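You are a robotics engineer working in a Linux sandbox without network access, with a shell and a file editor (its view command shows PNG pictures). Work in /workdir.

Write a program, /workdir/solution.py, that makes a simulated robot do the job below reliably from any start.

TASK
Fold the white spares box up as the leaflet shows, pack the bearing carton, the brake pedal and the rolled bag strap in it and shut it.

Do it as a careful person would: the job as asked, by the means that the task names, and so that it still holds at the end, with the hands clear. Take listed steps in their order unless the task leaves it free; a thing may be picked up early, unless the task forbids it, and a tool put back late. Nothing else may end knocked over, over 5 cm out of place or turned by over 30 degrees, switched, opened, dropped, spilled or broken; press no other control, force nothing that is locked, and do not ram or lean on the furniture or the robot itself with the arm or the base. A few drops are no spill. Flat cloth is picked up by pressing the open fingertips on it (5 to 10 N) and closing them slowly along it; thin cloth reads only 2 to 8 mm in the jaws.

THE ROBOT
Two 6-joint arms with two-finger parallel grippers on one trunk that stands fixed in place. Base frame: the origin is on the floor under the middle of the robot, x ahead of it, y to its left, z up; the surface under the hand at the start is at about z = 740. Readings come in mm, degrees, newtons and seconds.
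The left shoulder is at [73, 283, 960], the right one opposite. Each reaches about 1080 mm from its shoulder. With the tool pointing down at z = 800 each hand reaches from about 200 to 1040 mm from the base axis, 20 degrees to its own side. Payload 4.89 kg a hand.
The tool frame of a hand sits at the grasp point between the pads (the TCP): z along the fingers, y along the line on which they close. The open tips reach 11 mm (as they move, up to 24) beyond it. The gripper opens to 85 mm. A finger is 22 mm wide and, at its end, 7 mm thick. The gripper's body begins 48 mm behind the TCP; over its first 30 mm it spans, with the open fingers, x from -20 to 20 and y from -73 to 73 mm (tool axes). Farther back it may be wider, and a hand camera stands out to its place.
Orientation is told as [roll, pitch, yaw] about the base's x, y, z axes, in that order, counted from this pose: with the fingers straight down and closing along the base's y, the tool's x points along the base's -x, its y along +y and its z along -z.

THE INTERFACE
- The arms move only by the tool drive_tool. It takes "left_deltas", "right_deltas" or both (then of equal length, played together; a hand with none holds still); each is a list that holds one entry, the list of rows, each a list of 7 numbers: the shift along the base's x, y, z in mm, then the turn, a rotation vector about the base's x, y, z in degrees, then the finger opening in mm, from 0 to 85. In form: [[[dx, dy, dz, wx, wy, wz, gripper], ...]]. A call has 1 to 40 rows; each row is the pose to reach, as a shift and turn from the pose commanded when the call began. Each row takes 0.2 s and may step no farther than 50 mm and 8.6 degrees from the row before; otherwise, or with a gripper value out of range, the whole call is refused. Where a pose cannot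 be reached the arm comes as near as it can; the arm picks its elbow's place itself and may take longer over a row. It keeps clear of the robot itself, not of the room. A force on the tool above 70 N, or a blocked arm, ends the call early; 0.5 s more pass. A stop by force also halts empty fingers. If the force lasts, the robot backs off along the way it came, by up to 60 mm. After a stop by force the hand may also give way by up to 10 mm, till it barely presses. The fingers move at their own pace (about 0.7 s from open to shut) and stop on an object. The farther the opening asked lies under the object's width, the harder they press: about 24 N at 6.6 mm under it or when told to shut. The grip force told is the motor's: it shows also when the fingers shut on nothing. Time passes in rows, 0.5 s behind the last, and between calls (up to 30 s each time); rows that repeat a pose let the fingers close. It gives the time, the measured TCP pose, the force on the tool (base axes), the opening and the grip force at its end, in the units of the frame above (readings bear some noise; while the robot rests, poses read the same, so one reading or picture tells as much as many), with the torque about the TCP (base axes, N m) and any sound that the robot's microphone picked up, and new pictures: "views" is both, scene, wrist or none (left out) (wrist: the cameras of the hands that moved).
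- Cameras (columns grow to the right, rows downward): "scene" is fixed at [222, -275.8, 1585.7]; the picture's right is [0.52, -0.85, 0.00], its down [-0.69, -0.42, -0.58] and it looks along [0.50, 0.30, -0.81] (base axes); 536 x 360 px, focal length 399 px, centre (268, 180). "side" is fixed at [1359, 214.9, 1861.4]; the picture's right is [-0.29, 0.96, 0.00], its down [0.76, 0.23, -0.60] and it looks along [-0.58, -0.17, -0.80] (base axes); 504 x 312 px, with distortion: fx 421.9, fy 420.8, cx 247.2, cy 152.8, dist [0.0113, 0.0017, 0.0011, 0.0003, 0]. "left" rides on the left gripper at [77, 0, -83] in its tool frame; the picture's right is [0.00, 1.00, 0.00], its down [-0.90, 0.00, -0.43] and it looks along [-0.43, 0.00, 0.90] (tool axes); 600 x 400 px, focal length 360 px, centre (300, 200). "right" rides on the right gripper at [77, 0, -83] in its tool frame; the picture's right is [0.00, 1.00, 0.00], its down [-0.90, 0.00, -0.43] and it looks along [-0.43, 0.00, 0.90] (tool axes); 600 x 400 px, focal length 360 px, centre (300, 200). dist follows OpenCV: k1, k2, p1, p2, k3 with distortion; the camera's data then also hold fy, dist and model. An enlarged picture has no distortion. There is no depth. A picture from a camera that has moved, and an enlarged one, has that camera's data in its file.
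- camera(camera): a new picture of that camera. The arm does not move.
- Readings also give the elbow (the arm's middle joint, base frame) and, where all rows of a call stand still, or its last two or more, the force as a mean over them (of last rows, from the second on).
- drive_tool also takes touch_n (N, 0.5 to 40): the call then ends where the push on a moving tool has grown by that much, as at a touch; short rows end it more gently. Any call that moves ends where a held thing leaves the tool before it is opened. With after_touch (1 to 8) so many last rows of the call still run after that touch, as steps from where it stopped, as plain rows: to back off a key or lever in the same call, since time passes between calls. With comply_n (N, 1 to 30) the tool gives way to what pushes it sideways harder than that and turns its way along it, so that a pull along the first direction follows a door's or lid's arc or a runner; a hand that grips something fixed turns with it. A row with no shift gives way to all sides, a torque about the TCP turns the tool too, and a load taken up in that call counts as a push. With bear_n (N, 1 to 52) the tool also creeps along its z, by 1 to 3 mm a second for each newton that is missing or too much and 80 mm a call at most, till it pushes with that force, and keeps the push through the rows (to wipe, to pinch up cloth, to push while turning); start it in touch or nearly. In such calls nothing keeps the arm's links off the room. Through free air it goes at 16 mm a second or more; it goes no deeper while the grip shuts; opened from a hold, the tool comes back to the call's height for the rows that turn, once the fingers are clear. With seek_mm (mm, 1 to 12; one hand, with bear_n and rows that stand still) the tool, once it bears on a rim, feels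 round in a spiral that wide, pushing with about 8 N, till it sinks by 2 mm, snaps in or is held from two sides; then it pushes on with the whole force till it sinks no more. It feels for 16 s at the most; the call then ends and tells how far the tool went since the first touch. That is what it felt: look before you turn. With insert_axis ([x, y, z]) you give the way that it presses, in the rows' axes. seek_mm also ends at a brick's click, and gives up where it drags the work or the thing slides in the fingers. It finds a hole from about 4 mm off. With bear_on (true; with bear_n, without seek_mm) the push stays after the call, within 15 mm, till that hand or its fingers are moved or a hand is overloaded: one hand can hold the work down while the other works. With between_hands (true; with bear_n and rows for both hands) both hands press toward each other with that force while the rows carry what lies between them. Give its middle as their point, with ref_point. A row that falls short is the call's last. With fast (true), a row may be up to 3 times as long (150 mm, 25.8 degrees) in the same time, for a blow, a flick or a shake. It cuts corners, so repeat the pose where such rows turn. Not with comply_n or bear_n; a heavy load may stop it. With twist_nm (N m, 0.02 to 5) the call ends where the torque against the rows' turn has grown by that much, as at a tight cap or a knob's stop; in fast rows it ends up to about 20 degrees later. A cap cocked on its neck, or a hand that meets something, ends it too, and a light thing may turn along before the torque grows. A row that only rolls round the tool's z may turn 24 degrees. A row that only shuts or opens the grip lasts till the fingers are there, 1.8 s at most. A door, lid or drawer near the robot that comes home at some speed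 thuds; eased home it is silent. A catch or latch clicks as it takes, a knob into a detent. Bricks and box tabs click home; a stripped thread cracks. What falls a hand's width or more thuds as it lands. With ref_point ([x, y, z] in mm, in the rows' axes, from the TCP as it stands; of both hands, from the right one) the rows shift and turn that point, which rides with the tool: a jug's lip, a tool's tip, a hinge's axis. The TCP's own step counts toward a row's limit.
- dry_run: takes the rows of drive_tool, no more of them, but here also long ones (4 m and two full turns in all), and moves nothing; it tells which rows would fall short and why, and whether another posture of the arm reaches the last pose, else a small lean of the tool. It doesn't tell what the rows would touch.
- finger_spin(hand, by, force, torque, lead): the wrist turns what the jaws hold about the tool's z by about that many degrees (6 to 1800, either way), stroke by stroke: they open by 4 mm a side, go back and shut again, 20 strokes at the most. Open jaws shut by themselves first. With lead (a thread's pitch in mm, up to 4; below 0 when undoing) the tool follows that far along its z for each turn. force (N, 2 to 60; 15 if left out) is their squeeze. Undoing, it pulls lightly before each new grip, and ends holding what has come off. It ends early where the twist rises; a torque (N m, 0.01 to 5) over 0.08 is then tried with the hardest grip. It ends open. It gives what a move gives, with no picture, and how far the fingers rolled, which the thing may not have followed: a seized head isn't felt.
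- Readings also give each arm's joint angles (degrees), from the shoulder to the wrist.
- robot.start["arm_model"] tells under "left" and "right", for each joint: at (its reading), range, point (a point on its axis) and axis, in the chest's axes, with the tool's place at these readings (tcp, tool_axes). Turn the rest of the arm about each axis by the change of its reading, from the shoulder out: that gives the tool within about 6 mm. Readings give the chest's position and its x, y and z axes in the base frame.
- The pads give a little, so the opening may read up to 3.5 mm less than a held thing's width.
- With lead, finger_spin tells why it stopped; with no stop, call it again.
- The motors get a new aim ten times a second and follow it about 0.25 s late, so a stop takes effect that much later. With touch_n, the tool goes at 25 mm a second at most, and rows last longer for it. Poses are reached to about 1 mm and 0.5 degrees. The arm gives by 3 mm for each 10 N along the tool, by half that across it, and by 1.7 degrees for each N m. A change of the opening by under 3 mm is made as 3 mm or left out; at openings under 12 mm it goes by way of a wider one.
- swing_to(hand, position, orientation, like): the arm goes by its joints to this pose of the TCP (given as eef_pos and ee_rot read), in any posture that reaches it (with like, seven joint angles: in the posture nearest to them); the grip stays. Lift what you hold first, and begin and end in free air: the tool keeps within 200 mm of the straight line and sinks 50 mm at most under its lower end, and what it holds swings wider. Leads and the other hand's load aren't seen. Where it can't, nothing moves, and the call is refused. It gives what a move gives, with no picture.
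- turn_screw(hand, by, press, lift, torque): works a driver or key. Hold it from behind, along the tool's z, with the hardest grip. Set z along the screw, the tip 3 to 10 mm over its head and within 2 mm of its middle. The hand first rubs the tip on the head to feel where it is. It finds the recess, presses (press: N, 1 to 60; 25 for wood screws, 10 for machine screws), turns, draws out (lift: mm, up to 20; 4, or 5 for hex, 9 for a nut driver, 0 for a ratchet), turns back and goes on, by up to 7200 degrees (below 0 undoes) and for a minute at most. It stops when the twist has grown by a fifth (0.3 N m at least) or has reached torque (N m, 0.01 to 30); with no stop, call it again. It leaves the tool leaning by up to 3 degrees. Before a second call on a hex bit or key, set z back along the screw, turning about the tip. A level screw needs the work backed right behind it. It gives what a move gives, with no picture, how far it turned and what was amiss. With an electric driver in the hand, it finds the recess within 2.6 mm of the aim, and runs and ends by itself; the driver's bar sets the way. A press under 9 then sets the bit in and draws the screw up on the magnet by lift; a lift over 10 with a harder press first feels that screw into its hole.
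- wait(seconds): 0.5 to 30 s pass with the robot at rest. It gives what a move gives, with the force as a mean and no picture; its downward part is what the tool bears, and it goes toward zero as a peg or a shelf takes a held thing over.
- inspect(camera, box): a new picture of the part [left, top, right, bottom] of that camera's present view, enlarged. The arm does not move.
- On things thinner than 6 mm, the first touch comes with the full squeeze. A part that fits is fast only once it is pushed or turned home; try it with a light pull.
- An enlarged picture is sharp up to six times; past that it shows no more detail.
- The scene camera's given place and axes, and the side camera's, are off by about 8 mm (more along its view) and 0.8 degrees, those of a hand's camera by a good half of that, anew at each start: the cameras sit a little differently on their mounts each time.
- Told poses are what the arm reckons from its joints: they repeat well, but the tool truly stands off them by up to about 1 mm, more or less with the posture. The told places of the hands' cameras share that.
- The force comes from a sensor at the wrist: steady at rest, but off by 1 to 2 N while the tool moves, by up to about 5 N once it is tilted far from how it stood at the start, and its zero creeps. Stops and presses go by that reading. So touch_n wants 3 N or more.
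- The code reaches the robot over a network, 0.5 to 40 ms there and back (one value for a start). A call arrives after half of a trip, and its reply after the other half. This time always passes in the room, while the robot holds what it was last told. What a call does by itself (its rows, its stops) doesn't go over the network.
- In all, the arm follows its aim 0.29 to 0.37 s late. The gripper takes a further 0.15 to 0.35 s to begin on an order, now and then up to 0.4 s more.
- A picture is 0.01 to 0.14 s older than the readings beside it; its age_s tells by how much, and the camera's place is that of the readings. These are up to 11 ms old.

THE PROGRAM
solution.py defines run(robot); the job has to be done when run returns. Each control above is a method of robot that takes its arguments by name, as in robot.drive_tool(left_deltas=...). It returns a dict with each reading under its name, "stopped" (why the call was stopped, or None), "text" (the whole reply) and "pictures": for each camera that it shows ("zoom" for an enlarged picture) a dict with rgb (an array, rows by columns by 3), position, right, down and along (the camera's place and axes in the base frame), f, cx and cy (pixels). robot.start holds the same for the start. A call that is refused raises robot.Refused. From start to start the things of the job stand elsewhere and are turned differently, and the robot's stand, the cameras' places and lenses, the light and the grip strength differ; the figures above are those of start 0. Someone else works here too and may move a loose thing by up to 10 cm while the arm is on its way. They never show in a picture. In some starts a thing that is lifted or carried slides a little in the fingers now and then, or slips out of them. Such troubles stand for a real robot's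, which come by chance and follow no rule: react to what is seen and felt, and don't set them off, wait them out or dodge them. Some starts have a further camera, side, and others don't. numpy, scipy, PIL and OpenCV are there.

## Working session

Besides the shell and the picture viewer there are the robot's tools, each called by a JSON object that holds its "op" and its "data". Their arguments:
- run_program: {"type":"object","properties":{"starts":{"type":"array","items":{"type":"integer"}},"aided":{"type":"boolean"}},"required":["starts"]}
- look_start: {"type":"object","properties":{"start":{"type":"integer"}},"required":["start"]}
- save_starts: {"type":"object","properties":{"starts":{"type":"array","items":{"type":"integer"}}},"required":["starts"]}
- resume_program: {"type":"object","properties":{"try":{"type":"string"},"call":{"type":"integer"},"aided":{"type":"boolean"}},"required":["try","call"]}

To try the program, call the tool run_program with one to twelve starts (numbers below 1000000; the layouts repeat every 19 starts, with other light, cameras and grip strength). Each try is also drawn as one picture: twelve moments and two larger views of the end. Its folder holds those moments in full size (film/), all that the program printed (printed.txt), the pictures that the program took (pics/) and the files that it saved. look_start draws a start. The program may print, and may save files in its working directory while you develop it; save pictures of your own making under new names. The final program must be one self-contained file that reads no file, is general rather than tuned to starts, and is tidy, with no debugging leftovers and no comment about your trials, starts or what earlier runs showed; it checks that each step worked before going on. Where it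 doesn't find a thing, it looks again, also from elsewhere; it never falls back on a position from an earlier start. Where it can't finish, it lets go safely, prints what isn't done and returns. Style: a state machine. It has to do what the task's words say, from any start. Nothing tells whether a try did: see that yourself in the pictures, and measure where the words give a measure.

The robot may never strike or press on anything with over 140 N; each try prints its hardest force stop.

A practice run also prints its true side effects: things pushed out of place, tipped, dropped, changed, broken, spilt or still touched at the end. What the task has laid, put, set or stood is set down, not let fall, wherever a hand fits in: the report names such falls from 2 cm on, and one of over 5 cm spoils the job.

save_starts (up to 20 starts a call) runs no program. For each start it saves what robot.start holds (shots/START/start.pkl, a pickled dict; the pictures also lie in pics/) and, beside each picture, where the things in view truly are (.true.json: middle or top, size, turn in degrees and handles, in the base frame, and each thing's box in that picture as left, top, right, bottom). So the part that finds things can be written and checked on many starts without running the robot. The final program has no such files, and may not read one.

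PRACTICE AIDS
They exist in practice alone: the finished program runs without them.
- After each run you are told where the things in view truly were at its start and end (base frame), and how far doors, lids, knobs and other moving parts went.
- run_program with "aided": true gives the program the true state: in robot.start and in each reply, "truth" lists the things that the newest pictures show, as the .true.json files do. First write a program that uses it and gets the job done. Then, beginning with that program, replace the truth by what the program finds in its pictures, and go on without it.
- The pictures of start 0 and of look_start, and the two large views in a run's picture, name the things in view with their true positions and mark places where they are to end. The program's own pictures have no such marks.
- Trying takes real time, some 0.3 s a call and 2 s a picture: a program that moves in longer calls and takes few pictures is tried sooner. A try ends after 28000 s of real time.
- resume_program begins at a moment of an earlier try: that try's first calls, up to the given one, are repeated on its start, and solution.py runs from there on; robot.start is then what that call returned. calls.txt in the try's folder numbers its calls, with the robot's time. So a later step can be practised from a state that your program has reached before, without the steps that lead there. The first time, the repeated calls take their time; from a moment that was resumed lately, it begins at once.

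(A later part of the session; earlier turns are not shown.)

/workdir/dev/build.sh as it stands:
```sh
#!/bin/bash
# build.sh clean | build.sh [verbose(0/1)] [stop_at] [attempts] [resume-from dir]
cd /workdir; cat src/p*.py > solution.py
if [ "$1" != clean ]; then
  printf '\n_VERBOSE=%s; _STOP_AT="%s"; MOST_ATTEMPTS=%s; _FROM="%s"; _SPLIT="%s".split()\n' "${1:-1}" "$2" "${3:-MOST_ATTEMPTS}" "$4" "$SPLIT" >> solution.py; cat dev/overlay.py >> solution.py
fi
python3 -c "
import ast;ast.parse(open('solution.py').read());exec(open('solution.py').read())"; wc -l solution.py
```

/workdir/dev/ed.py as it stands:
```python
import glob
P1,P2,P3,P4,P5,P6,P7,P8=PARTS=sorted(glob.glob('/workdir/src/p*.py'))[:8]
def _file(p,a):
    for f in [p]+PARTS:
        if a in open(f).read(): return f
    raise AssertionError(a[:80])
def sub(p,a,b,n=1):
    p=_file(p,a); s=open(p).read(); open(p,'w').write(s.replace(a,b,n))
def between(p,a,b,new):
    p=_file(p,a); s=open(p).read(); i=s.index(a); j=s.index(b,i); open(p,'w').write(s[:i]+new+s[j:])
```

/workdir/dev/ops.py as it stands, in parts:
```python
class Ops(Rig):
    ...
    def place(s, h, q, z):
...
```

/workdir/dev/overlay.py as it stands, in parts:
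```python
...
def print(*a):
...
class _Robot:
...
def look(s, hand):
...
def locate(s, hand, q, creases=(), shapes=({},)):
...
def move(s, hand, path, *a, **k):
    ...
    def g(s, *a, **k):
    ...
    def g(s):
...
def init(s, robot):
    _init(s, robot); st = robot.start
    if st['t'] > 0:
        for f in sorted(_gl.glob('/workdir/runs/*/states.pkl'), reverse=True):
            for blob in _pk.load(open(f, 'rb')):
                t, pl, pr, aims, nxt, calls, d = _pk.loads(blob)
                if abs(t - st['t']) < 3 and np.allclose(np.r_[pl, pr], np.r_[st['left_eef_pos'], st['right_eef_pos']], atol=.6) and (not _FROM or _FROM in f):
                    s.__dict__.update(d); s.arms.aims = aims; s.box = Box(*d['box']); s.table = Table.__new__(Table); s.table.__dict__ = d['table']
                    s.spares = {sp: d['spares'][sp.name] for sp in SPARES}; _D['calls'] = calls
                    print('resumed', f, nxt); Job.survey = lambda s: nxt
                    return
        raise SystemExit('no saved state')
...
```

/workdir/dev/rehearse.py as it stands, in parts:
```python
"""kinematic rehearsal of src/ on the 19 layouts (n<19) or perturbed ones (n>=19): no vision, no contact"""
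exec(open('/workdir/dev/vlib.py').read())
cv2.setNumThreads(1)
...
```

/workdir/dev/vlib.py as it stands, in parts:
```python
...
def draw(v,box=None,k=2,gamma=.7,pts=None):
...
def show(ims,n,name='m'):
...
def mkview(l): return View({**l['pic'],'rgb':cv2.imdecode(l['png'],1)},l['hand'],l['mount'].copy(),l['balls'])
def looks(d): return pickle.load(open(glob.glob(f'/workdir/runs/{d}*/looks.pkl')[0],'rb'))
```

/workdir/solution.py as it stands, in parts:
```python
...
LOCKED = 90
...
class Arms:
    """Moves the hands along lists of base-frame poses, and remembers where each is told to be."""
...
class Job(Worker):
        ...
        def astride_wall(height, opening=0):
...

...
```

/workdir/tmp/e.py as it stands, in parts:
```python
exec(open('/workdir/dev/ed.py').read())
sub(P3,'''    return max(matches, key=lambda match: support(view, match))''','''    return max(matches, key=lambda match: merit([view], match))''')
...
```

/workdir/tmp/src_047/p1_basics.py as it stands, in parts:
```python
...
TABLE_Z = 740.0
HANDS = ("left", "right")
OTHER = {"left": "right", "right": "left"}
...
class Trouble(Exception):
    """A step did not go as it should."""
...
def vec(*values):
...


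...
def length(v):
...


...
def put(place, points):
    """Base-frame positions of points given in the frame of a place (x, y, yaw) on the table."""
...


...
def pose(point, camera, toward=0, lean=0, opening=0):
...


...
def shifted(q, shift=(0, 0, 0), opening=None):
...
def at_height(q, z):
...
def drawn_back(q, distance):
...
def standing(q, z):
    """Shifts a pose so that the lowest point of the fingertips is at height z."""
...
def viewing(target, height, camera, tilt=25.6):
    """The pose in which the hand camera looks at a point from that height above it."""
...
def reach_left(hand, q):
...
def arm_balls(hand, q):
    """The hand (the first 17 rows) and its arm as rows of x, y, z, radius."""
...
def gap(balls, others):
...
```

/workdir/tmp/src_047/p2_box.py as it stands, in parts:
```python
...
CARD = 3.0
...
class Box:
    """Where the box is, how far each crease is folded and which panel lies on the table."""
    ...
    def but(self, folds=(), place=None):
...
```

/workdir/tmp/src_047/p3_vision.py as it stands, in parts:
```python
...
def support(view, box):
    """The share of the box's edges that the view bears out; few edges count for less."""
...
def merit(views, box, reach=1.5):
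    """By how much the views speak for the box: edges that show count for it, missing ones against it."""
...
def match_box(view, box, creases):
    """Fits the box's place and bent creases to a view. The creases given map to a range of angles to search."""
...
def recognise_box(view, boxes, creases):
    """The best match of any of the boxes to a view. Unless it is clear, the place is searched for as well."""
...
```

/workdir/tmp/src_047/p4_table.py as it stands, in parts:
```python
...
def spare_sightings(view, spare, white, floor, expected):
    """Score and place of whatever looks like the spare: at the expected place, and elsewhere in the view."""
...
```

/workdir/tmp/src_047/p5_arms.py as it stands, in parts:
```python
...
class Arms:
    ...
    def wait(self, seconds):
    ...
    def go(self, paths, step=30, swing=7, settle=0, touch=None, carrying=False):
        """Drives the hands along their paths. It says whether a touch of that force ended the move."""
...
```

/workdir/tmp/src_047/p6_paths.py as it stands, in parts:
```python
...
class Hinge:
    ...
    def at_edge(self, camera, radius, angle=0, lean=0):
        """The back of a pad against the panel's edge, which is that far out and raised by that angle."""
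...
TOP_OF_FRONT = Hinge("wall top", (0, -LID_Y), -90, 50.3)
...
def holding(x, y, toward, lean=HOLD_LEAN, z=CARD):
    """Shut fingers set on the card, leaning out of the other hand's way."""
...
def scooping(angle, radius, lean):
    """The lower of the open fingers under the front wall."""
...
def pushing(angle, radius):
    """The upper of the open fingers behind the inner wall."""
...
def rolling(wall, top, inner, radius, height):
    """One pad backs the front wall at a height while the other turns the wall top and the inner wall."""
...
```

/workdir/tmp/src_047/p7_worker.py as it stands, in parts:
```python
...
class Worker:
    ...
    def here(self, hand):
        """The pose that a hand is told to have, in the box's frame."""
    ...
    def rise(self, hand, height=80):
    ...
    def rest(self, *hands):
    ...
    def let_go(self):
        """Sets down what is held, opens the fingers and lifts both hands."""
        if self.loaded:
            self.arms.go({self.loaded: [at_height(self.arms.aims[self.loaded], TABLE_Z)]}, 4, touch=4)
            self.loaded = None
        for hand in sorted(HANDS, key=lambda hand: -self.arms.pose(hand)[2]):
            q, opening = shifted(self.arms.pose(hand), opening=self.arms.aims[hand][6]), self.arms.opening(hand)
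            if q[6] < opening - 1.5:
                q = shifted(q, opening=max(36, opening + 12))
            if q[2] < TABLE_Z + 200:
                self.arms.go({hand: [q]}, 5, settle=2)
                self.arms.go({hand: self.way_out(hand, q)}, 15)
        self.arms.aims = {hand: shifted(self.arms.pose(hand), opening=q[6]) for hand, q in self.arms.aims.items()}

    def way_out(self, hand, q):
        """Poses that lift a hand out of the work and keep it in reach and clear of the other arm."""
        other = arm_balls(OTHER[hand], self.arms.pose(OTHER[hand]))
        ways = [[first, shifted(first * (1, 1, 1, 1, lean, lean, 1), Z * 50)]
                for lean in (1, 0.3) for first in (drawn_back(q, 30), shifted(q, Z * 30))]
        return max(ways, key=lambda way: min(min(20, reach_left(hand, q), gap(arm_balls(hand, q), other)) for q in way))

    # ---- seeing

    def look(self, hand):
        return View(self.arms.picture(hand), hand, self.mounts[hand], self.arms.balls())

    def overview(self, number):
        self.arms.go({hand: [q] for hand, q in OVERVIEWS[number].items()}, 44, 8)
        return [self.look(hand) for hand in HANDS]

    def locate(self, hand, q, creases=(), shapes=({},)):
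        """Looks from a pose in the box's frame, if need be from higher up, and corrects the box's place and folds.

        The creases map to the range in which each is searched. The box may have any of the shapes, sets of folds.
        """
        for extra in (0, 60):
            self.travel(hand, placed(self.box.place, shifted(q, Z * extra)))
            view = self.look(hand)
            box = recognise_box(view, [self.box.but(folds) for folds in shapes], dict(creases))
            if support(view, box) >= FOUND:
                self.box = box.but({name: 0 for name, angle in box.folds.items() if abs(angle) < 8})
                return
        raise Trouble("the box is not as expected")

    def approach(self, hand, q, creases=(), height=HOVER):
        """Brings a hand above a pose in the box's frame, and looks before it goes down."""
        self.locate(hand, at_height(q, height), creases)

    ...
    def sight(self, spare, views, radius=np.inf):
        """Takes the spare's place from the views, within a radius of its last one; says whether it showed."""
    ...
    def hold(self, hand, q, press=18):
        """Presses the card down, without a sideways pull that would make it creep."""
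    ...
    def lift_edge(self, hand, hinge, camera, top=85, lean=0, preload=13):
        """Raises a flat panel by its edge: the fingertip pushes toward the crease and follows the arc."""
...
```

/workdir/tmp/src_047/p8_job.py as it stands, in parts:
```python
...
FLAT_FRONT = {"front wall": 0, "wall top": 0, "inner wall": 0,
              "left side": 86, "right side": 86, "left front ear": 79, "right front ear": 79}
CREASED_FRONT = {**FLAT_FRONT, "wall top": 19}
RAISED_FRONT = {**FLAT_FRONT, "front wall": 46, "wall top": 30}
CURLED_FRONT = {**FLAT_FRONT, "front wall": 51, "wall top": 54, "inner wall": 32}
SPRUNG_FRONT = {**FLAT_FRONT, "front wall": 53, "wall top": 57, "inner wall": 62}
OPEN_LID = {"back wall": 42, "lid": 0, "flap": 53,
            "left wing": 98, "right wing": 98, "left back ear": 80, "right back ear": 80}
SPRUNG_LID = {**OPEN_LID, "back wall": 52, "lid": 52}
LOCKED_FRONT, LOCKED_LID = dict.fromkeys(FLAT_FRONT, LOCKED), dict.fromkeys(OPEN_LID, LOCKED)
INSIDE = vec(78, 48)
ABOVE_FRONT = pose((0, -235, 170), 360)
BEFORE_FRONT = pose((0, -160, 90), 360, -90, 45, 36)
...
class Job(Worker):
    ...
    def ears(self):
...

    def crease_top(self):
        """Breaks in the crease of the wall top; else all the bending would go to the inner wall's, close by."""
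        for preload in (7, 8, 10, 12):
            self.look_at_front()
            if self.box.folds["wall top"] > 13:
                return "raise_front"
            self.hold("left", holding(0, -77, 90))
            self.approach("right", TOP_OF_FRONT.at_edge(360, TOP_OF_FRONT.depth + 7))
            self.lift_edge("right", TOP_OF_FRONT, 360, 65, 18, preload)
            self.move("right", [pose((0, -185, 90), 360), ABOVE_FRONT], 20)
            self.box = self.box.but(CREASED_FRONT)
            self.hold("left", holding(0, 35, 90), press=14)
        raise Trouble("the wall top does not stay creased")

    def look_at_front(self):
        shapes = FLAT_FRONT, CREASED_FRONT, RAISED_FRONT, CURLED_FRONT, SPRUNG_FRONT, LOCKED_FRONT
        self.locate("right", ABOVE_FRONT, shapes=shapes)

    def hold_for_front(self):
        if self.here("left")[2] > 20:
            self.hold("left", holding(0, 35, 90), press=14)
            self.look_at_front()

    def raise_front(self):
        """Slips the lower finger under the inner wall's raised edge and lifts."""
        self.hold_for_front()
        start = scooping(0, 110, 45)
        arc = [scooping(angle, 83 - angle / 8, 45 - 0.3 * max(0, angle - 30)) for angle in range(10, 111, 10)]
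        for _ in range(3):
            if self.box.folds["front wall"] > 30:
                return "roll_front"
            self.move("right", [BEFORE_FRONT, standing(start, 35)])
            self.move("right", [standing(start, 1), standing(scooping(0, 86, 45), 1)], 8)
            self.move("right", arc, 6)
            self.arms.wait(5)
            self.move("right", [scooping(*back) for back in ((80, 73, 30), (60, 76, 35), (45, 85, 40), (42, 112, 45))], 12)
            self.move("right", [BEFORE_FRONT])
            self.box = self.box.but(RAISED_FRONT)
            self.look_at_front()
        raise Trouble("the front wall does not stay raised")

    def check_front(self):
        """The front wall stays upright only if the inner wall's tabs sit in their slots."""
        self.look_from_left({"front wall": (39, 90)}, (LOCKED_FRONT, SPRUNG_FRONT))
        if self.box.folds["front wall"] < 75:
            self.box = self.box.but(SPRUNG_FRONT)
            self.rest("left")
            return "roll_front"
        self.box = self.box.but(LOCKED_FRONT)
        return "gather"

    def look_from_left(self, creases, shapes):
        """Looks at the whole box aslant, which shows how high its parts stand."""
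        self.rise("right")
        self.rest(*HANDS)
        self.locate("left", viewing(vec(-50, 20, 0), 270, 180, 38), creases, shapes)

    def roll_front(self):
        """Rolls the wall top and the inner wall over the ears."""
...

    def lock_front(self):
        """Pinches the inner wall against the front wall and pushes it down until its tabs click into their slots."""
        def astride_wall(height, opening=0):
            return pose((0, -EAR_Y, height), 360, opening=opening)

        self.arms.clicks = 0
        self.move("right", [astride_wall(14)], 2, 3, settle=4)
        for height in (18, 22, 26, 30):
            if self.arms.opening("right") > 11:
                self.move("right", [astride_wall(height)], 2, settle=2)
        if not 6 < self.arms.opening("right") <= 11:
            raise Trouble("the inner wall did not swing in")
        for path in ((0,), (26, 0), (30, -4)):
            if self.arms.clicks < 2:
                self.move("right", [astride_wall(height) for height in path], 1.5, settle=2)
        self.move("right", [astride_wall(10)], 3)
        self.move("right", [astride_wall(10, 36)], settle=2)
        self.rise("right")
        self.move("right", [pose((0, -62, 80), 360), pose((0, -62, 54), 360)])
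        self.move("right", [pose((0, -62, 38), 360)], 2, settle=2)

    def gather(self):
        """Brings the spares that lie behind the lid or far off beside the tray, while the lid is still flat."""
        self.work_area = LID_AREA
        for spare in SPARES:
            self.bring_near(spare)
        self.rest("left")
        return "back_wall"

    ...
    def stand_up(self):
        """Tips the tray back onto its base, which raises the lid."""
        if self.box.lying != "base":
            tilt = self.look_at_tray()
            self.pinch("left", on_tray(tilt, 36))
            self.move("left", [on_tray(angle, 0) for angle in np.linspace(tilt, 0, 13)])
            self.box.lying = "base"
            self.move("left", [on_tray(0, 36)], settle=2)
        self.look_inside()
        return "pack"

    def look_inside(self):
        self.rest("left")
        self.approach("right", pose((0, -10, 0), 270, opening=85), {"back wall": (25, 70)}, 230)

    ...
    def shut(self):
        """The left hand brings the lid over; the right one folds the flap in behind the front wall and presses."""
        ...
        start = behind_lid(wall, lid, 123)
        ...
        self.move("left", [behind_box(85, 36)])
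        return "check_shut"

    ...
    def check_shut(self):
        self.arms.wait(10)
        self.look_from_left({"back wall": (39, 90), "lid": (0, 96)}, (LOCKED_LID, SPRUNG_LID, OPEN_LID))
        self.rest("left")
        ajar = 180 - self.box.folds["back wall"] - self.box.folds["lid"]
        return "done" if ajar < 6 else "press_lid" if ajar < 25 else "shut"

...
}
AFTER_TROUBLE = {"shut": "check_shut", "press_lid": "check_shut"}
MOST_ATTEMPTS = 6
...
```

View /workdir/tmp/m.png

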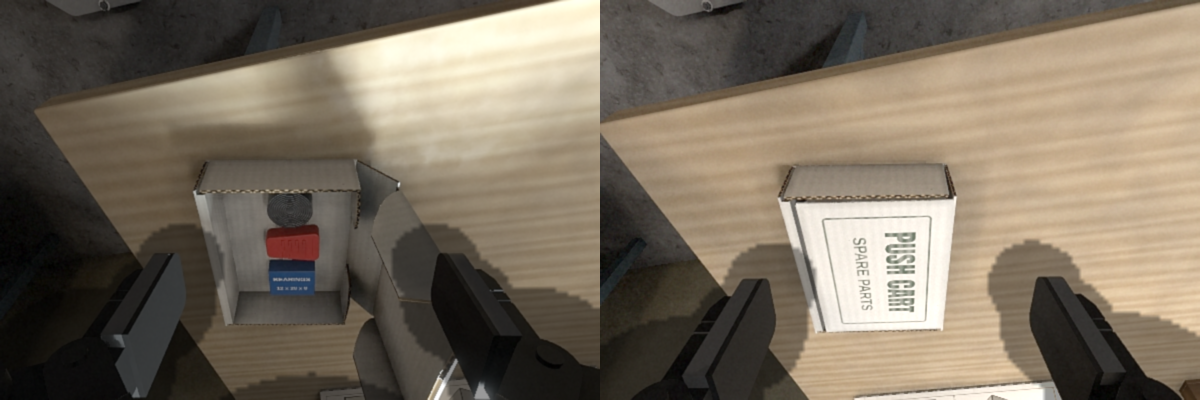

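```bash
cd /workdir; export OMP_NUM_THREADS=1; python3 - <<'EOF'
exec(open('/workdir/dev/vlib.py').read())
for f in sorted(glob.glob('/workdir/runs/0[34]*/looks.pkl')):
    L=pickle.load(open(f,'rb'))
    for l in L:
        if l['state']=='check_shut' and l.get('whites'):
            v=mkview(l); b=Box(*l['box']); out=[]
            for sp in SPARES:
                last=vec(*put(b.place,sp.slot*(1,1,0))[:2],b.place[2]+sp.slot[2])
                s=[sc for sc,p in spare_sightings(v,sp,l['whites'][v.hand],CARD,last) if length(p[:2]-last[:2])<30]
                out.append(max(s,default=0))
            print(f.split('/')[-2],np.array(out), round(l['truth'].get('lid',{}).get('now',-1)))
EOF
```

```text
032_start1 [0.01 0.02 0.1 ] 92
035_start4 [0.   0.02 0.1 ] 93
038_start5 [0.   0.06 0.1 ] 92
039_start0 [0.   0.01 0.12] 92
039_start13 [0.   0.02 0.09] 92
039_start2 [0.   0.02 0.1 ] 92
039_start3 [0.01 0.02 0.11] 92
041_start10 [0.   0.03 0.02] 94
041_start11 [0.02 0.   0.02] 93
041_start6 [0.   0.04 0.1 ] 92
041_start7 [0.01 0.08 0.08] 92
041_start8 [0.   0.03 0.08] 93
041_start9 [0.   0.02 0.08] 92
042_start14 [0.01 0.06 0.02] 92
042_start15 [0.   0.04 0.09] 92
042_start16 [0.   0.02 0.09] 92
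042_start17 [0.   0.03 0.13] 92
042_start18 [0.   0.   0.02] 92
044_start12 [0.   0.03 0.09] 93
044_start19 [0.   0.01 0.04] 92
044_start20 [0.01 0.02 0.1 ] 93
044_start22 [0.   0.01 0.04] 92
044_start24 [0.01 0.02 0.03] 92
045_start21 [0.   0.01 0.03] 92
045_start23 [0.   0.01 0.07] 92
045_start25 [0.   0.02 0.11] 91
045_start26 [0.   0.03 0.05] 92
045_start27 [0.01 0.01 0.07] 93
045_start28 [0.   0.01 0.08] 92
047_start29 [0.   0.01 0.06] 92
047_start33 [0.83 0.94 0.6 ] 32
```

```bash
cd /workdir; python3 - <<'EOF'
exec(open('dev/ed.py').read())
# --- let_go
between(P7,"        for hand in sorted(HANDS, key=lambda hand: -self.arms.pose(hand)[2]):\n            q, opening","    # ---- seeing",'''        first = max(HANDS, key=lambda hand: (min(5, self.way_out(hand)[0]), self.arms.pose(hand)[2]))
        for hand in first, OTHER[first]:
            if self.arms.pose(hand)[2] < TABLE_Z + 200:
                way = self.way_out(hand)[1]
                self.arms.go({hand: way[:1]}, 5, settle=2)
                self.arms.go({hand: way[1:]}, 15)
        self.arms.aims = {hand: shifted(self.arms.pose(hand), opening=q[6]) for hand, q in self.arms.aims.items()}

    def way_out(self, hand):
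        """The room to spare and the poses of the best way to open a hand and lift it out of the work."""
        start, opening = shifted(self.arms.pose(hand), opening=self.arms.aims[hand][6]), self.arms.opening(hand)
        if start[6] < opening - 1.5:
            start = shifted(start, opening=max(36, opening + 12))
        other = arm_balls(OTHER[hand], self.arms.pose(OTHER[hand]))
        ways = [[start, clear, shifted(clear * (1, 1, 1, 1, lean, lean, 1), Z * 50)]
                for lean in (1, 0.3) for clear in (drawn_back(start, 30), shifted(start, Z * 30))]
        rooms = [min(min(20, reach_left(hand, q), gap(arm_balls(hand, q), other)) for q in way[1:]) for way in ways]
        return max(rooms), ways[np.argmax(rooms)]

''')
# --- locate returns the view
sub(P7,'''        """Looks from a pose in the box's frame, if need be from higher up, and corrects the box's place and folds.

        The creases map to the range in which each is searched. The box may have any of the shapes, sets of folds.
        """''','''        """Looks from a pose in the box's frame, if need be from higher up, and corrects the box's place and folds.

        The creases map to the range in which each is searched. The box may have any of the shapes, sets of folds.
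        It returns the view.
        """''')
sub(P7,'''if abs(angle) < 8})
                return
''','''if abs(angle) < 8})
                return view
''')
sub(P7,"        self.locate(hand, at_height(q, height), creases)","        return self.locate(hand, at_height(q, height), creases)")
# --- front
between(P8,"    def crease_top(self):","    def lock_front(self):",'''    def crease_top(self):
        """Breaks in the crease of the wall top; else all the bending would go to the inner wall's, close by."""
        for preload in (7, 8, 10, 12):
            self.locate("right", ABOVE_FRONT, shapes=(FLAT_FRONT, CREASED_FRONT))
            if self.box.folds["wall top"] > 13:
                return "raise_front"
            self.hold("left", holding(0, -77, 90))
            self.approach("right", TOP_OF_FRONT.at_edge(360, TOP_OF_FRONT.depth + 7))
            self.lift_edge("right", TOP_OF_FRONT, 360, 65, 18, preload)
            self.move("right", [pose((0, -185, 90), 360), ABOVE_FRONT], 20)
            self.box = self.box.but(CREASED_FRONT)
            self.hold_for_front()
        raise Trouble("the wall top does not stay creased")

    def hold_for_front(self):
        if length(self.here("left")[:3] - ON_BASE[:3]) > 30:
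            self.hold("left", ON_BASE, press=14)

    def raise_front(self):
        """Slips the lower finger under the inner wall's raised edge and lifts."""
        self.hold_for_front()
        start, held_at = scooping(0, 110, 45), self.box.place
        arc = [scooping(angle, 83 - angle / 8, 45 - 0.3 * max(0, angle - 30)) for angle in range(10, 111, 10)]
        back = [scooping(*stop) for stop in ((80, 73, 30), (60, 76, 35), (45, 85, 40), (42, 112, 45))]
        self.move("right", [BEFORE_FRONT, standing(start, 35)])
        self.move("right", [standing(start, 1), standing(scooping(0, 86, 45), 1)], 8)
        self.move("right", arc, 6)
        self.arms.wait(5)
        self.move("right", back, 12)
        self.move("right", [BEFORE_FRONT])
        self.box = self.box.but(RAISED_FRONT)
        self.locate("right", ABOVE_FRONT, shapes=(RAISED_FRONT, CREASED_FRONT))
        self.box = self.box.but(place=held_at)
        return "roll_front" if self.box.folds["front wall"] > 25 else "crease_top"

    def roll_front(self):
        """Rolls the wall top and the inner wall over the ears."""
        self.hold_for_front()
        self.move("right", [BEFORE_FRONT])
        self.move("right", [pushing(38, 108), pushing(40, 95), pushing(50, 78)], 12)
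        self.move("right", [pushing(angle, 78) for angle in range(60, 91, 10)], 6)
        self.move("right", [rolling(80, 45, 3, 32, 44), rolling(78, 70, 3, 28, 30), rolling(76, 90, 3, 24, 25),
                            rolling(76, 105, 3, 22, 22), rolling(89, 95, 5, 22, 21), rolling(89, 96, 20, 25, 19)], 3)
        self.move("right", [rolling(90, 98, 40, 31, 15), rolling(90, 98, 56, 38, 11)], 2, 3)
        self.arms.wait(15)
        self.box = self.box.but(CURLED_FRONT)
        self.lock_front()
        return "check_front"

''')
sub(P8,'''    def gather(self):''','''    def check_front(self):
        """The front wall stays upright only if the inner wall's tabs sit in their slots."""
        shapes = LOCKED_FRONT, SPRUNG_FRONT, CURLED_FRONT, RAISED_FRONT, CREASED_FRONT, FLAT_FRONT
        self.look_from_left({"front wall": (0, 90)}, shapes)
        if self.box.folds["front wall"] > 75:
            self.box = self.box.but(LOCKED_FRONT)
            return "gather"
        self.rest("left")
        return "roll_front" if self.box.folds["front wall"] > 25 else "crease_top"

    def look_from_left(self, creases, shapes):
        """Looks at the whole box aslant, which shows how high its parts stand."""
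        self.rise("right")
        self.rest(*HANDS)
        return self.locate("left", viewing(vec(-50, 20, 0), 270, 180, 38), creases, shapes)

    def gather(self):''')
sub(P8,"ABOVE_FRONT = pose(","ON_BASE = holding(0, 35, 90)\nABOVE_FRONT = pose(")
# --- shut check
sub(P8,'''        self.look_from_left({"back wall": (39, 90), "lid": (0, 96)}, (LOCKED_LID, SPRUNG_LID, OPEN_LID))
        self.rest("left")
''','''        view = self.look_from_left({"back wall": (39, 90), "lid": (0, 96)}, (LOCKED_LID, SPRUNG_LID, OPEN_LID))
        if any(self.sight(spare, [view], 30) for spare in SPARES):
            self.box = self.box.but(SPRUNG_LID)
        self.rest("left")
''')
sub(P8,'''        self.approach("right", pose((0, -10, 0), 270, opening=85)''','''        return self.approach("right", pose((0, -10, 0), 270, opening=85)''')
sub(P8,'''        self.look_inside()
        view = self.look("right")
''','''        view = self.look_inside()
''')
sub(P8,'''AFTER_TROUBLE = {"shut": "check_shut", "press_lid": "check_shut"}''','''AFTER_TROUBLE = {"crease_top": "check_front", "raise_front": "check_front", "roll_front": "check_front",
                 "shut": "check_shut", "press_lid": "check_shut"}''')
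EOF
sed -i 's/Job.survey = lambda s: nxt/Job.survey = lambda s: {"front": "crease_top"}.get(nxt, nxt)/' dev/overlay.py
cat dev/bench.py; grep -n "check_front" dev/*.py | head
```

```text
import sys; sys.path.insert(0,"/workdir/dev")
import vlib
from vlib import *
from multiprocessing import Pool
cv2.setNumThreads(1)
def one(d):
    out=[]
    for i,l in enumerate(pickle.load(open(d+'/looks.pkl','rb'))):
        if 'creases' not in l or l['state'].startswith('check'): continue
        T=l['truth']; box=Box(*l['box'])
        if 'white spares box' not in T: continue
        v=mkview(l); m=recognise_box(v,[box.but(f) for f in l.get("shapes",[{}])],l["creases"])
        b=T['white spares box']; fr=m.frames()['base']
        e=(fr[1]-vec(*b['centre']))[:2]
        if m.lying!='base': e=e*0 if 'lid' not in T else (m.frames()['lid'][0]@vec(0,173.1,1.5)+m.frames()['lid'][1]-vec(*T['lid']['centre']))[:2]
        fe={c:m.folds[c]-T[c]['now'] for c in l['creases'] if c in T}
        out.append((d.split('/')[-1],i,l['state'],support(v,m),length(e),wrap(b['yaw']-m.place[2]),max(fe.items(),key=lambda k:abs(k[1]),default=('',0))))
    return out
if __name__=='__main__':
    ds=sorted(sum((glob.glob(f'/workdir/runs/{a}*') for a in sys.argv[1:]),[]))
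    R=sum(Pool(2).map(one,ds),[])
    s=np.array([r[3] for r in R]); e=np.array([r[4] for r in R]); y=np.abs([r[5] for r in R]); f=np.abs([r[6][1] for r in R])
    print(len(R),'support min/1/5/50',np.percentile(s,[0,1,5,50]),'err 50/95/99/max',np.percentile(e,[50,95,99,100]),'yaw',np.percentile(y,[50,95,100]),'fold',np.percentile(f,[90,99,100]))
    for r in R:
        if r[3]<.7 or r[4]>4.5 or abs(r[6][1])>9: print('  %s #%d %s s%.2f e%.1f y%.1f'%r[:6],r[6][0],round(r[6][1]))
```

```bash
cd /workdir; cat > dev/bench3.py <<'EOF'
import sys; sys.path.insert(0,"/workdir/dev")
from vlib import *
from multiprocessing import Pool
cv2.setNumThreads(1)
def one(f):
    out=[]
    for i,l in enumerate(pickle.load(open(f,'rb'))):
        if l['state']=='check_front':
            v=mkview(l); box=Box(*l['box']); t=time.time()
            shapes = LOCKED_FRONT, SPRUNG_FRONT, CURLED_FRONT, RAISED_FRONT, CREASED_FRONT, FLAT_FRONT
            m=recognise_box(v,[box.but(s) for s in shapes],{"front wall":(0,90)})
            T=l['truth']; g=lambda k: round(T.get(k,{}).get('now',-1))
            e=length((m.place[:2]-vec(*T['white spares box']['centre'])[:2])) if 'white spares box' in T else -1
            out.append('%s #%d s%.2f e%.1f fw%.0f wt%.0f iw%.0f | true %d %d %d cpu%.1f'%(f.split('/')[-2],i,support(v,m),e,m.folds['front wall'],m.folds['wall top'],m.folds['inner wall'],g('front wall'),g('wall top'),g('inner wall'),time.time()-t))
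    return out
if __name__=='__main__':
    ds=sorted(sum((glob.glob(f'/workdir/runs/{a}*/looks.pkl') for a in sys.argv[1:]),[]))
    for r in sum(Pool(2).map(one,ds),[]): print(r)
EOF
OMP_NUM_THREADS=1 python3 dev/bench3.py 039 04
```

```text
040_start3 #5 s0.90 e1.2 fw89 wt19 iw0 | true 89 90 89 cpu1.5
041_start10 #37 s0.87 e1.1 fw86 wt25 iw0 | true 89 89 90 cpu1.5
041_start11 #37 s0.94 e0.4 fw90 wt62 iw67 | true 89 91 88 cpu1.4
041_start6 #37 s0.97 e0.2 fw90 wt64 iw69 | true 89 88 91 cpu1.4
041_start7 #37 s0.97 e2.2 fw90 wt16 iw0 | true 89 90 89 cpu1.4
041_start8 #37 s0.89 e1.0 fw91 wt17 iw0 | true 89 92 88 cpu1.4
041_start9 #37 s0.87 e1.4 fw91 wt18 iw0 | true 89 90 89 cpu1.4
042_start14 #39 s0.89 e0.6 fw90 wt64 iw68 | true 89 90 89 cpu1.4
042_start15 #39 s0.94 e1.8 fw85 wt27 iw0 | true 89 92 87 cpu1.4
042_start16 #39 s0.90 e0.6 fw91 wt18 iw0 | true 89 89 90 cpu1.4
042_start17 #39 s0.94 e1.3 fw90 wt65 iw69 | true 89 90 89 cpu1.4
042_start18 #35 s0.85 e1.2 fw87 wt24 iw0 | true 89 88 91 cpu1.4
044_start12 #37 s0.95 e1.5 fw91 wt64 iw69 | true 89 89 90 cpu1.4
044_start19 #42 s0.86 e1.1 fw90 wt18 iw0 | true 89 89 90 cpu1.5
044_start20 #37 s0.96 e1.3 fw90 wt64 iw69 | true 89 91 88 cpu1.4
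044_start21 #37 s0.90 e1.5 fw91 wt64 iw68 | true 89 90 89 cpu1.4
044_start22 #37 s0.85 e1.0 fw90 wt18 iw0 | true 89 91 88 cpu1.4
044_start24 #35 s0.97 e1.0 fw90 wt63 iw69 | true 89 88 91 cpu1.5
045_start21 #37 s0.86 e0.6 fw86 wt27 iw0 | true 89 93 86 cpu1.5
045_start23 #37 s0.83 e0.8 fw90 wt18 iw0 | true 89 90 89 cpu1.5
045_start25 #37 s0.95 e0.9 fw90 wt63 iw68 | true 89 89 90 cpu1.5
045_start26 #37 s0.90 e0.8 fw91 wt17 iw0 | true 89 88 91 cpu1.4
045_start27 #37 s0.98 e1.2 fw90 wt65 iw69 | true 89 90 89 cpu1.4
045_start28 #37 s0.88 e1.1 fw90 wt19 iw0 | true 89 91 88 cpu1.4
046_start29 #69 s0.86 e2.1 fw90 wt66 iw70 | true 89 94 85 cpu7.9
046_start32 #59 s0.85 e1.8 fw90 wt18 iw0 | true 89 90 90 cpu1.5
047_start29 #74 s0.86 e1.7 fw90 wt65 iw69 | true 89 92 87 cpu8.5
047_start30 #80 s0.92 e1.4 fw90 wt18 iw0 | true 52 38 12 cpu8.3
047_start30 #83 s0.92 e1.2 fw49 wt51 iw0 | true 52 38 12 cpu8.2
047_start33 #77 s0.94 e0.8 fw90 wt58 iw63 | true 89 90 89 cpu8.1
```

```bash
cd /workdir; export OMP_NUM_THREADS=1; python3 - <<'EOF'
exec(open('/workdir/dev/vlib.py').read())
ims=[]
for d,i in (('045_start28',37),('047_start30',80)):
    l=looks(d)[i]; v=mkview(l); box=Box(*l['box'])
    for s in (LOCKED_FRONT,CREASED_FRONT,CURLED_FRONT):
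        m=match_box(v,box.but(s),{"front wall":(0,90)})
        print(d,round(merit([v],m),1),round(support(v,m),2),{k:round(m.folds[k]) for k in list(s)[:3]})
        ims.append(draw(v,m,2)[150:750,200:900])
show(ims,3)
EOF
```

```text
045_start28 121.8 0.93 {'front wall': 89, 'wall top': 90, 'inner wall': 90}
045_start28 133.7 0.88 {'front wall': 90, 'wall top': 19, 'inner wall': 0}
045_start28 127.7 0.88 {'front wall': 90, 'wall top': 60, 'inner wall': 37}
047_start30 75.5 0.72 {'front wall': 94, 'wall top': 90, 'inner wall': 90}
047_start30 152.3 0.92 {'front wall': 90, 'wall top': 18, 'inner wall': 0}
047_start30 136.8 0.94 {'front wall': 50, 'wall top': 39, 'inner wall': 13}
```

View /workdir/tmp/m.png

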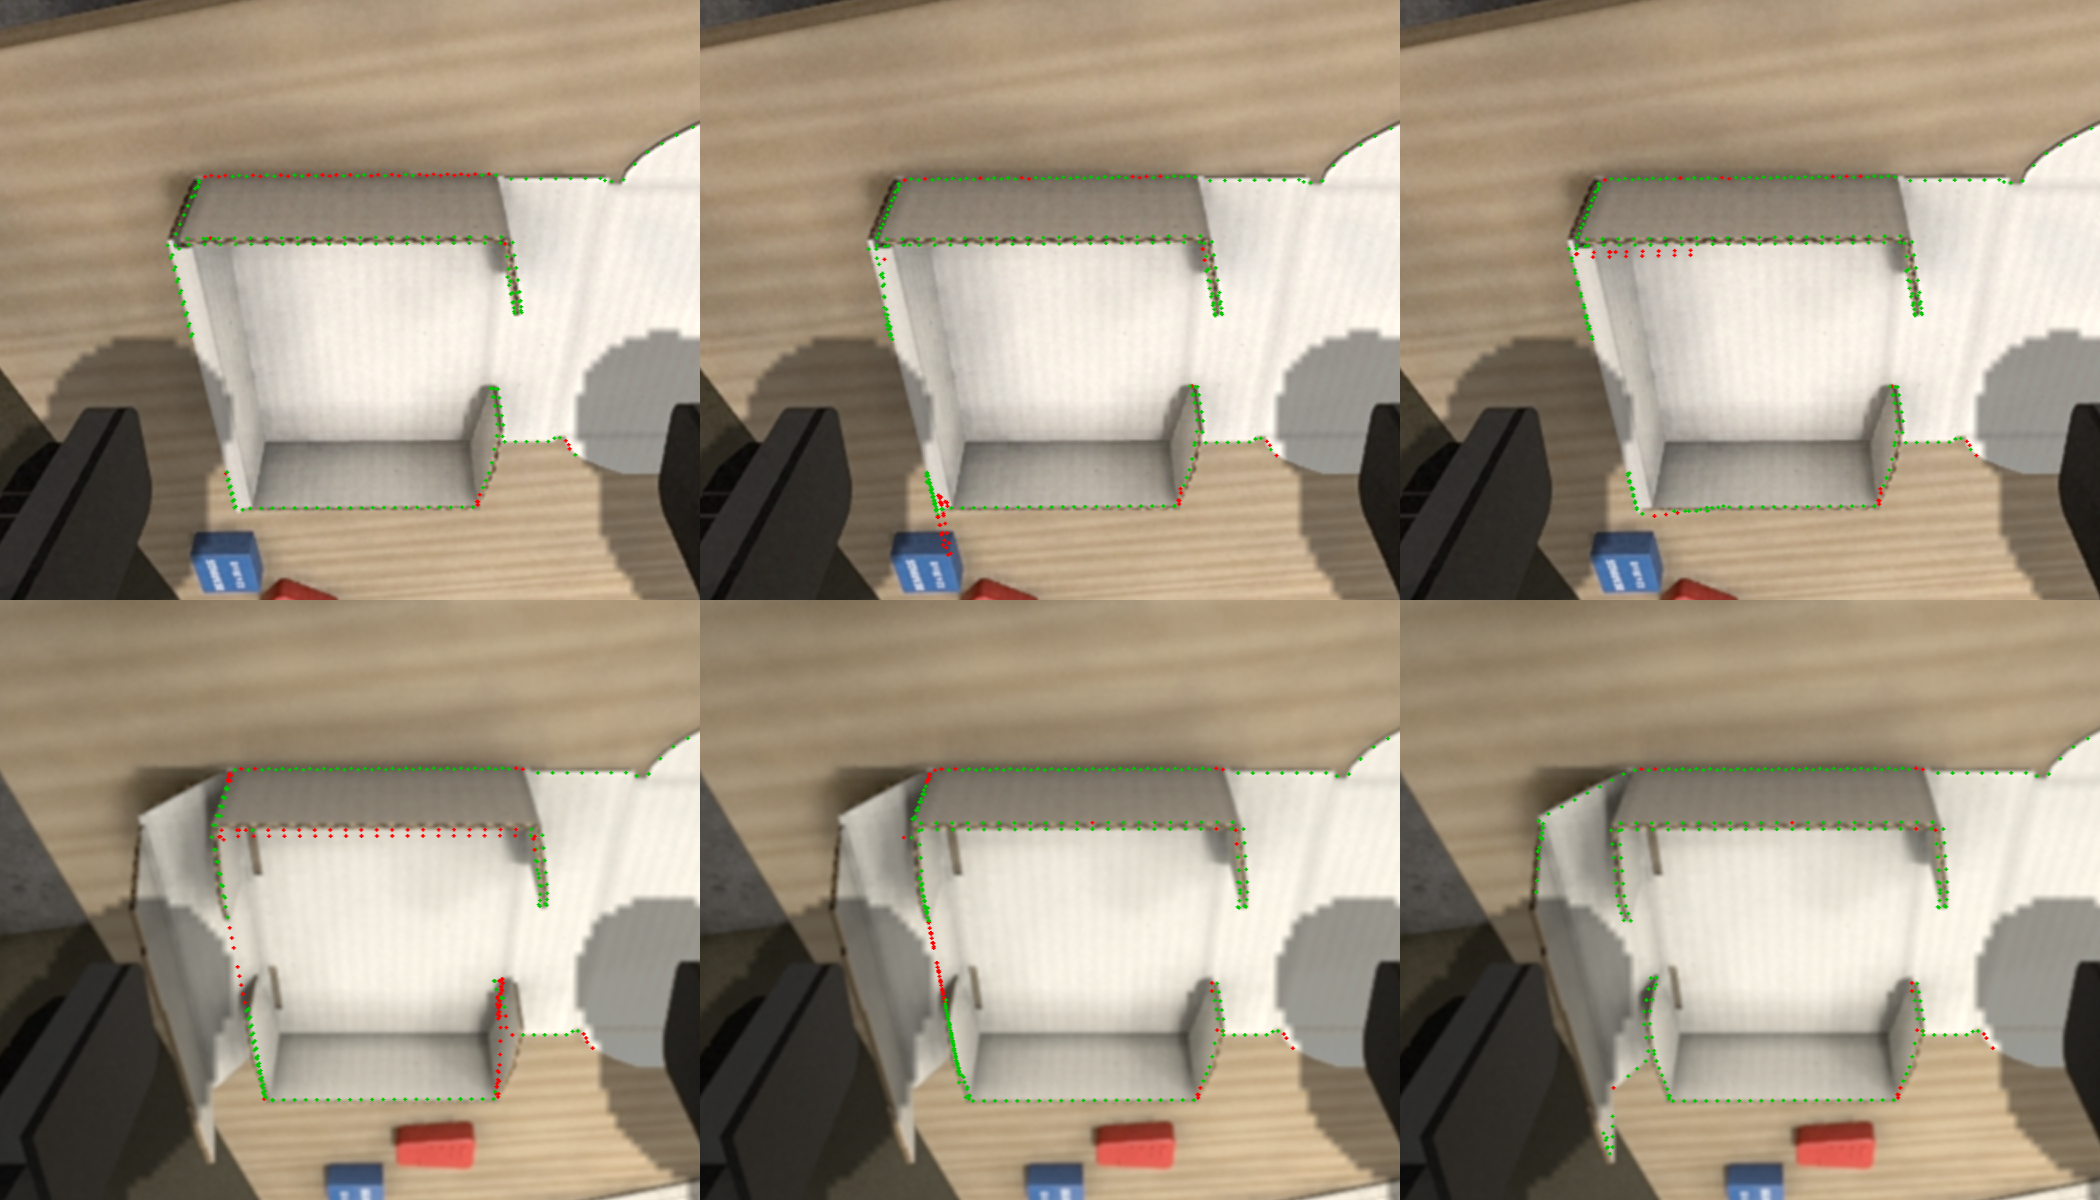

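```bash
cd /workdir; sed -i 's/{"front wall":(0,90)})/{})/' dev/bench3.py; OMP_NUM_THREADS=1 python3 dev/bench3.py 039 04 | awk '{print $1,$2,$3,$4,$5,$6,$7,$10}' | column -c 200
```

```text
bash: column: command not found
```

```bash
cd /workdir; OMP_NUM_THREADS=1 python3 dev/bench3.py 039 04 | awk '{printf "%s %s %s %s %s %s /%s;  ", $1,$3,$4,$5,$6,$7,$10; if (NR%2==0) print ""}'
```

```text
040_start3 s0.96 e0.3 fw90 wt90 iw90 /89;  041_start10 s0.87 e0.9 fw90 wt90 iw90 /89;  
041_start11 s0.94 e0.6 fw90 wt90 iw90 /89;  041_start6 s0.99 e0.6 fw90 wt90 iw90 /89;  
041_start7 s0.98 e2.2 fw90 wt90 iw90 /89;  041_start8 s0.94 e0.5 fw90 wt90 iw90 /89;  
041_start9 s0.92 e1.3 fw90 wt90 iw90 /89;  042_start14 s0.90 e0.6 fw90 wt90 iw90 /89;  
042_start15 s0.98 e1.3 fw90 wt90 iw90 /89;  042_start16 s0.96 e0.4 fw90 wt90 iw90 /89;  
042_start17 s0.96 e0.9 fw90 wt90 iw90 /89;  042_start18 s0.87 e0.3 fw90 wt90 iw90 /89;  
044_start12 s0.97 e1.5 fw90 wt90 iw90 /89;  044_start19 s0.91 e0.4 fw90 wt90 iw90 /89;  
044_start20 s0.97 e0.7 fw90 wt90 iw90 /89;  044_start21 s0.90 e1.3 fw90 wt90 iw90 /89;  
044_start22 s0.92 e1.2 fw90 wt90 iw90 /89;  044_start24 s0.98 e0.6 fw90 wt90 iw90 /89;  
045_start21 s0.89 e0.9 fw90 wt90 iw90 /89;  045_start23 s0.86 e0.9 fw90 wt90 iw90 /89;  
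045_start25 s0.97 e0.5 fw90 wt90 iw90 /89;  045_start26 s0.94 e0.2 fw90 wt90 iw90 /89;  
045_start27 s0.98 e1.0 fw90 wt90 iw90 /89;  045_start28 s0.93 e0.7 fw90 wt90 iw90 /89;  
046_start29 s0.86 e0.8 fw90 wt90 iw90 /89;  046_start32 s0.88 e0.9 fw90 wt90 iw90 /89;  
047_start29 s0.88 e1.4 fw90 wt90 iw90 /89;  047_start30 s0.94 e1.4 fw50 wt49 iw0 /52;  
047_start30 s0.92 e1.2 fw50 wt49 iw0 /52;  047_start33 s0.97 e0.7 fw90 wt90 iw90 /89;  
```

```bash
cd /workdir; python3 - <<'EOF'
exec(open('dev/ed.py').read())
sub(P8,'''        shapes = LOCKED_FRONT, SPRUNG_FRONT, CURLED_FRONT, RAISED_FRONT, CREASED_FRONT, FLAT_FRONT
        self.look_from_left({"front wall": (0, 90)}, shapes)
        if self.box.folds["front wall"] > 75:
            self.box = self.box.but(LOCKED_FRONT)
            return "gather"
''','''        self.look_from_left((LOCKED_FRONT, SPRUNG_FRONT, CURLED_FRONT, RAISED_FRONT, CREASED_FRONT, FLAT_FRONT))
        if self.box.folds["front wall"] == LOCKED:
            return "gather"
''')
sub(P8,"def look_from_left(self, creases, shapes):","def look_from_left(self, shapes, creases=()):")
sub(P8,'''self.look_from_left({"back wall": (39, 90), "lid": (0, 96)}, (LOCKED_LID, SPRUNG_LID, OPEN_LID))''','''self.look_from_left((LOCKED_LID, SPRUNG_LID, OPEN_LID), {"back wall": (39, 90), "lid": (0, 96)})''')
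EOF
cat > dev/hook_at.py <<'EOF'

# aborts once at each listed place: (function, text in the source line, times to let pass)
import linecache as _lc
_go = Arms.go
def go(s, paths, *a, **k):
    f = sys._getframe(1)
    while _AT and f.f_code.co_name != 'run':
        if f.f_code.co_name == _AT[0][0] and _AT[0][1] in _lc.getline('/workdir/solution.py', f.f_lineno):
            _AT[0][2] -= 1
            if _AT[0][2] < 0: raise Trouble('FAULT %s %s' % tuple(_AT.pop(0)[:2]))
            break
        f = f.f_back
    return _go(s, paths, *a, **k)
Arms.go = go
EOF
dev/build.sh 1 gather 12 045_start28; cat dev/hook_at.py >> solution.py; cat >> solution.py <<'EOF'
_AT=[['crease_top','lift_edge',1],['raise_front','self.move("right", arc',0],['roll_front','rolling(80, 45',0],['lock_front','astride_wall(14)',0],['lock_front','for height in path',0]]
EOF
```

```text
1889 solution.py
```

{"op": "resume_program", "data": {"try": "045_start28", "call": 177, "aided": true}}

```text
start 28: the program ran to its end; ended at 1105 s after 300 calls; force stops 0; side effects: none; picture: runs/048_start28/film.png
truly, at the start (base frame, mm): white spares box middle [667.0, 21.0, 741.0], turned -120.0 degrees; bearing carton middle [401.0, -40.0, 749.0], turned 109.0 degrees; white spares box inside top [669.0, 20.0, 743.0], turned -120.0 degrees; brake pedal middle [677.0, -262.0, 748.0], turned -179.0 degrees; rolled bag strap middle [852.0, 116.0, 749.0], turned -82.0 degrees; white spares box left front ear middle [645.0, 166.0, 741.0], turned to -0.0 degrees (shut 90.0, open 0.0); white spares box left side middle [724.0, 120.0, 741.0], turned to 0.0 degrees (shut 90.0, open 0.0); white spares box left back ear middle [801.0, 76.0, 741.0], turned to 0.0 degrees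 (shut 90.0, open 0.0); white spares box wall top middle [568.0, 79.0, 741.0], turned to -0.0 degrees (shut 90.0, open 0.0); white spares box right back ear middle [687.0, -122.0, 741.0], turned to 0.0 degrees (shut 90.0, open 0.0); white spares box front wall middle [590.0, 66.0, 741.0], turned to -0.0 degrees (shut 90.0, open 0.0); white spares box inner wall middle [546.0, 92.0, 741.0], turned to -0.0 degrees (shut 90.0, open 0.0); white spares box right side middle [610.0, -78.0, 741.0], turned to 0.0 degrees (shut 90.0, open 0.0); white spares box right lid wing middle [768.0, -157.0, 742.0], turned to 0.0 degrees (shut 90.0, open 0.0); white spares box right front ear middle [531.0, -32.0, 741.0], turned to -0.0 degrees (shut 90.0, open 0.0); box leaflet middle [931.0, -244.0, 873.0], turned -137.0 degrees
truly, at the end (base frame, mm): white spares box middle [569.0, 4.0, 741.0], turned -56.0 degrees; bearing carton middle [603.0, -232.0, 749.0], turned 125.0 degrees; white spares box inside top [570.0, 5.0, 743.0], turned -56.0 degrees; brake pedal middle [677.0, -262.0, 748.0], turned -179.0 degrees; rolled bag strap middle [892.0, 164.0, 749.0], turned -77.0 degrees; white spares box left side middle [517.0, 80.0, 764.0], turned to 89.6 degrees (shut 90.0, open 0.0); white spares box left back ear middle [588.0, 98.0, 764.0], turned to 78.6 degrees (shut 90.0, open 0.0); white spares box left front ear middle [481.0, 21.0, 764.0], turned to 89.6 degrees (shut 90.0, open 0.0); white spares box wall top middle [516.0, -31.0, 787.0], turned to 78.6 degrees (shut 90.0, open 0.0); white spares box inner wall middle [520.0, -29.0, 766.0], turned to 100.3 degrees (shut 90.0, open 0.0); white spares box front wall middle [514.0, -33.0, 764.0], turned to 89.5 degrees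 (shut 90.0, open 0.0); white spares box left lid wing middle [656.0, 189.0, 742.0], turned to 0.0 degrees (shut 90.0, open 0.0); white spares box back wall middle [643.0, 55.0, 742.0], turned to 0.1 degrees (shut 90.0, open 0.0); white spares box right back ear middle [662.0, -13.0, 764.0], turned to 79.5 degrees (shut 90.0, open 0.0); white spares box lid middle [712.0, 102.0, 742.0], turned to -0.2 degrees (shut 90.0, open 0.0); white spares box right side middle [620.0, -71.0, 764.0], turned to 89.7 degrees (shut 90.0, open 0.0)
truly, parts that move: white spares box left front ear turns from 90 (shut) to 0 (open) degrees: -0 at the start, -67.4 to 153.1 on the way, 89.6 at the end; white spares box left side turns from 90 (shut) to 0 (open) degrees: 0 at the start, 0 to 157.2 on the way, 89.6 at the end; white spares box left back ear turns from 90 (shut) to 0 (open) degrees: 0 at the start, -67.3 to 152.2 on the way, 78.6 at the end; white spares box wall top turns from 90 (shut) to 0 (open) degrees: -0 at the start, -0 to 97.9 on the way, 78.6 at the end; white spares box right back ear turns from 90 (shut) to 0 (open) degrees: 0 at the start, -70.1 to 154.2 on the way, 79.5 at the end; white spares box front wall turns from 90 (shut) to 0 (open) degrees: -0 at the start, -0 to 90.7 on the way, 89.5 at the end; white spares box inner wall turns from 90 (shut) to 0 (open) degrees: -0 at the start, -1.1 to 109.8 on the way, 100.3 at the end; white spares box right side turns from 90 (shut) to 0 (open) degrees: 0 at the start, 0 to 158 on the way, 89.7 at the end
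[191 442] Trouble while folding the front wall: FAULT crease_top lift_edge.
[247 546] Trouble while folding the front wall: FAULT raise_front self.move("right", arc.
[294 649] Trouble while folding the front wall: FAULT roll_front rolling(80, 45.
[330 744] Trouble while folding the front wall: FAULT lock_front astride_wall(14).
[371 848] Trouble while folding the front wall: the inner wall did not swing in.
[413 957] Trouble while folding the front wall: the inner wall did not swing in.
[455 1062] Trouble while folding the front wall: the inner wall did not swing in.
[477 1105] exit
```

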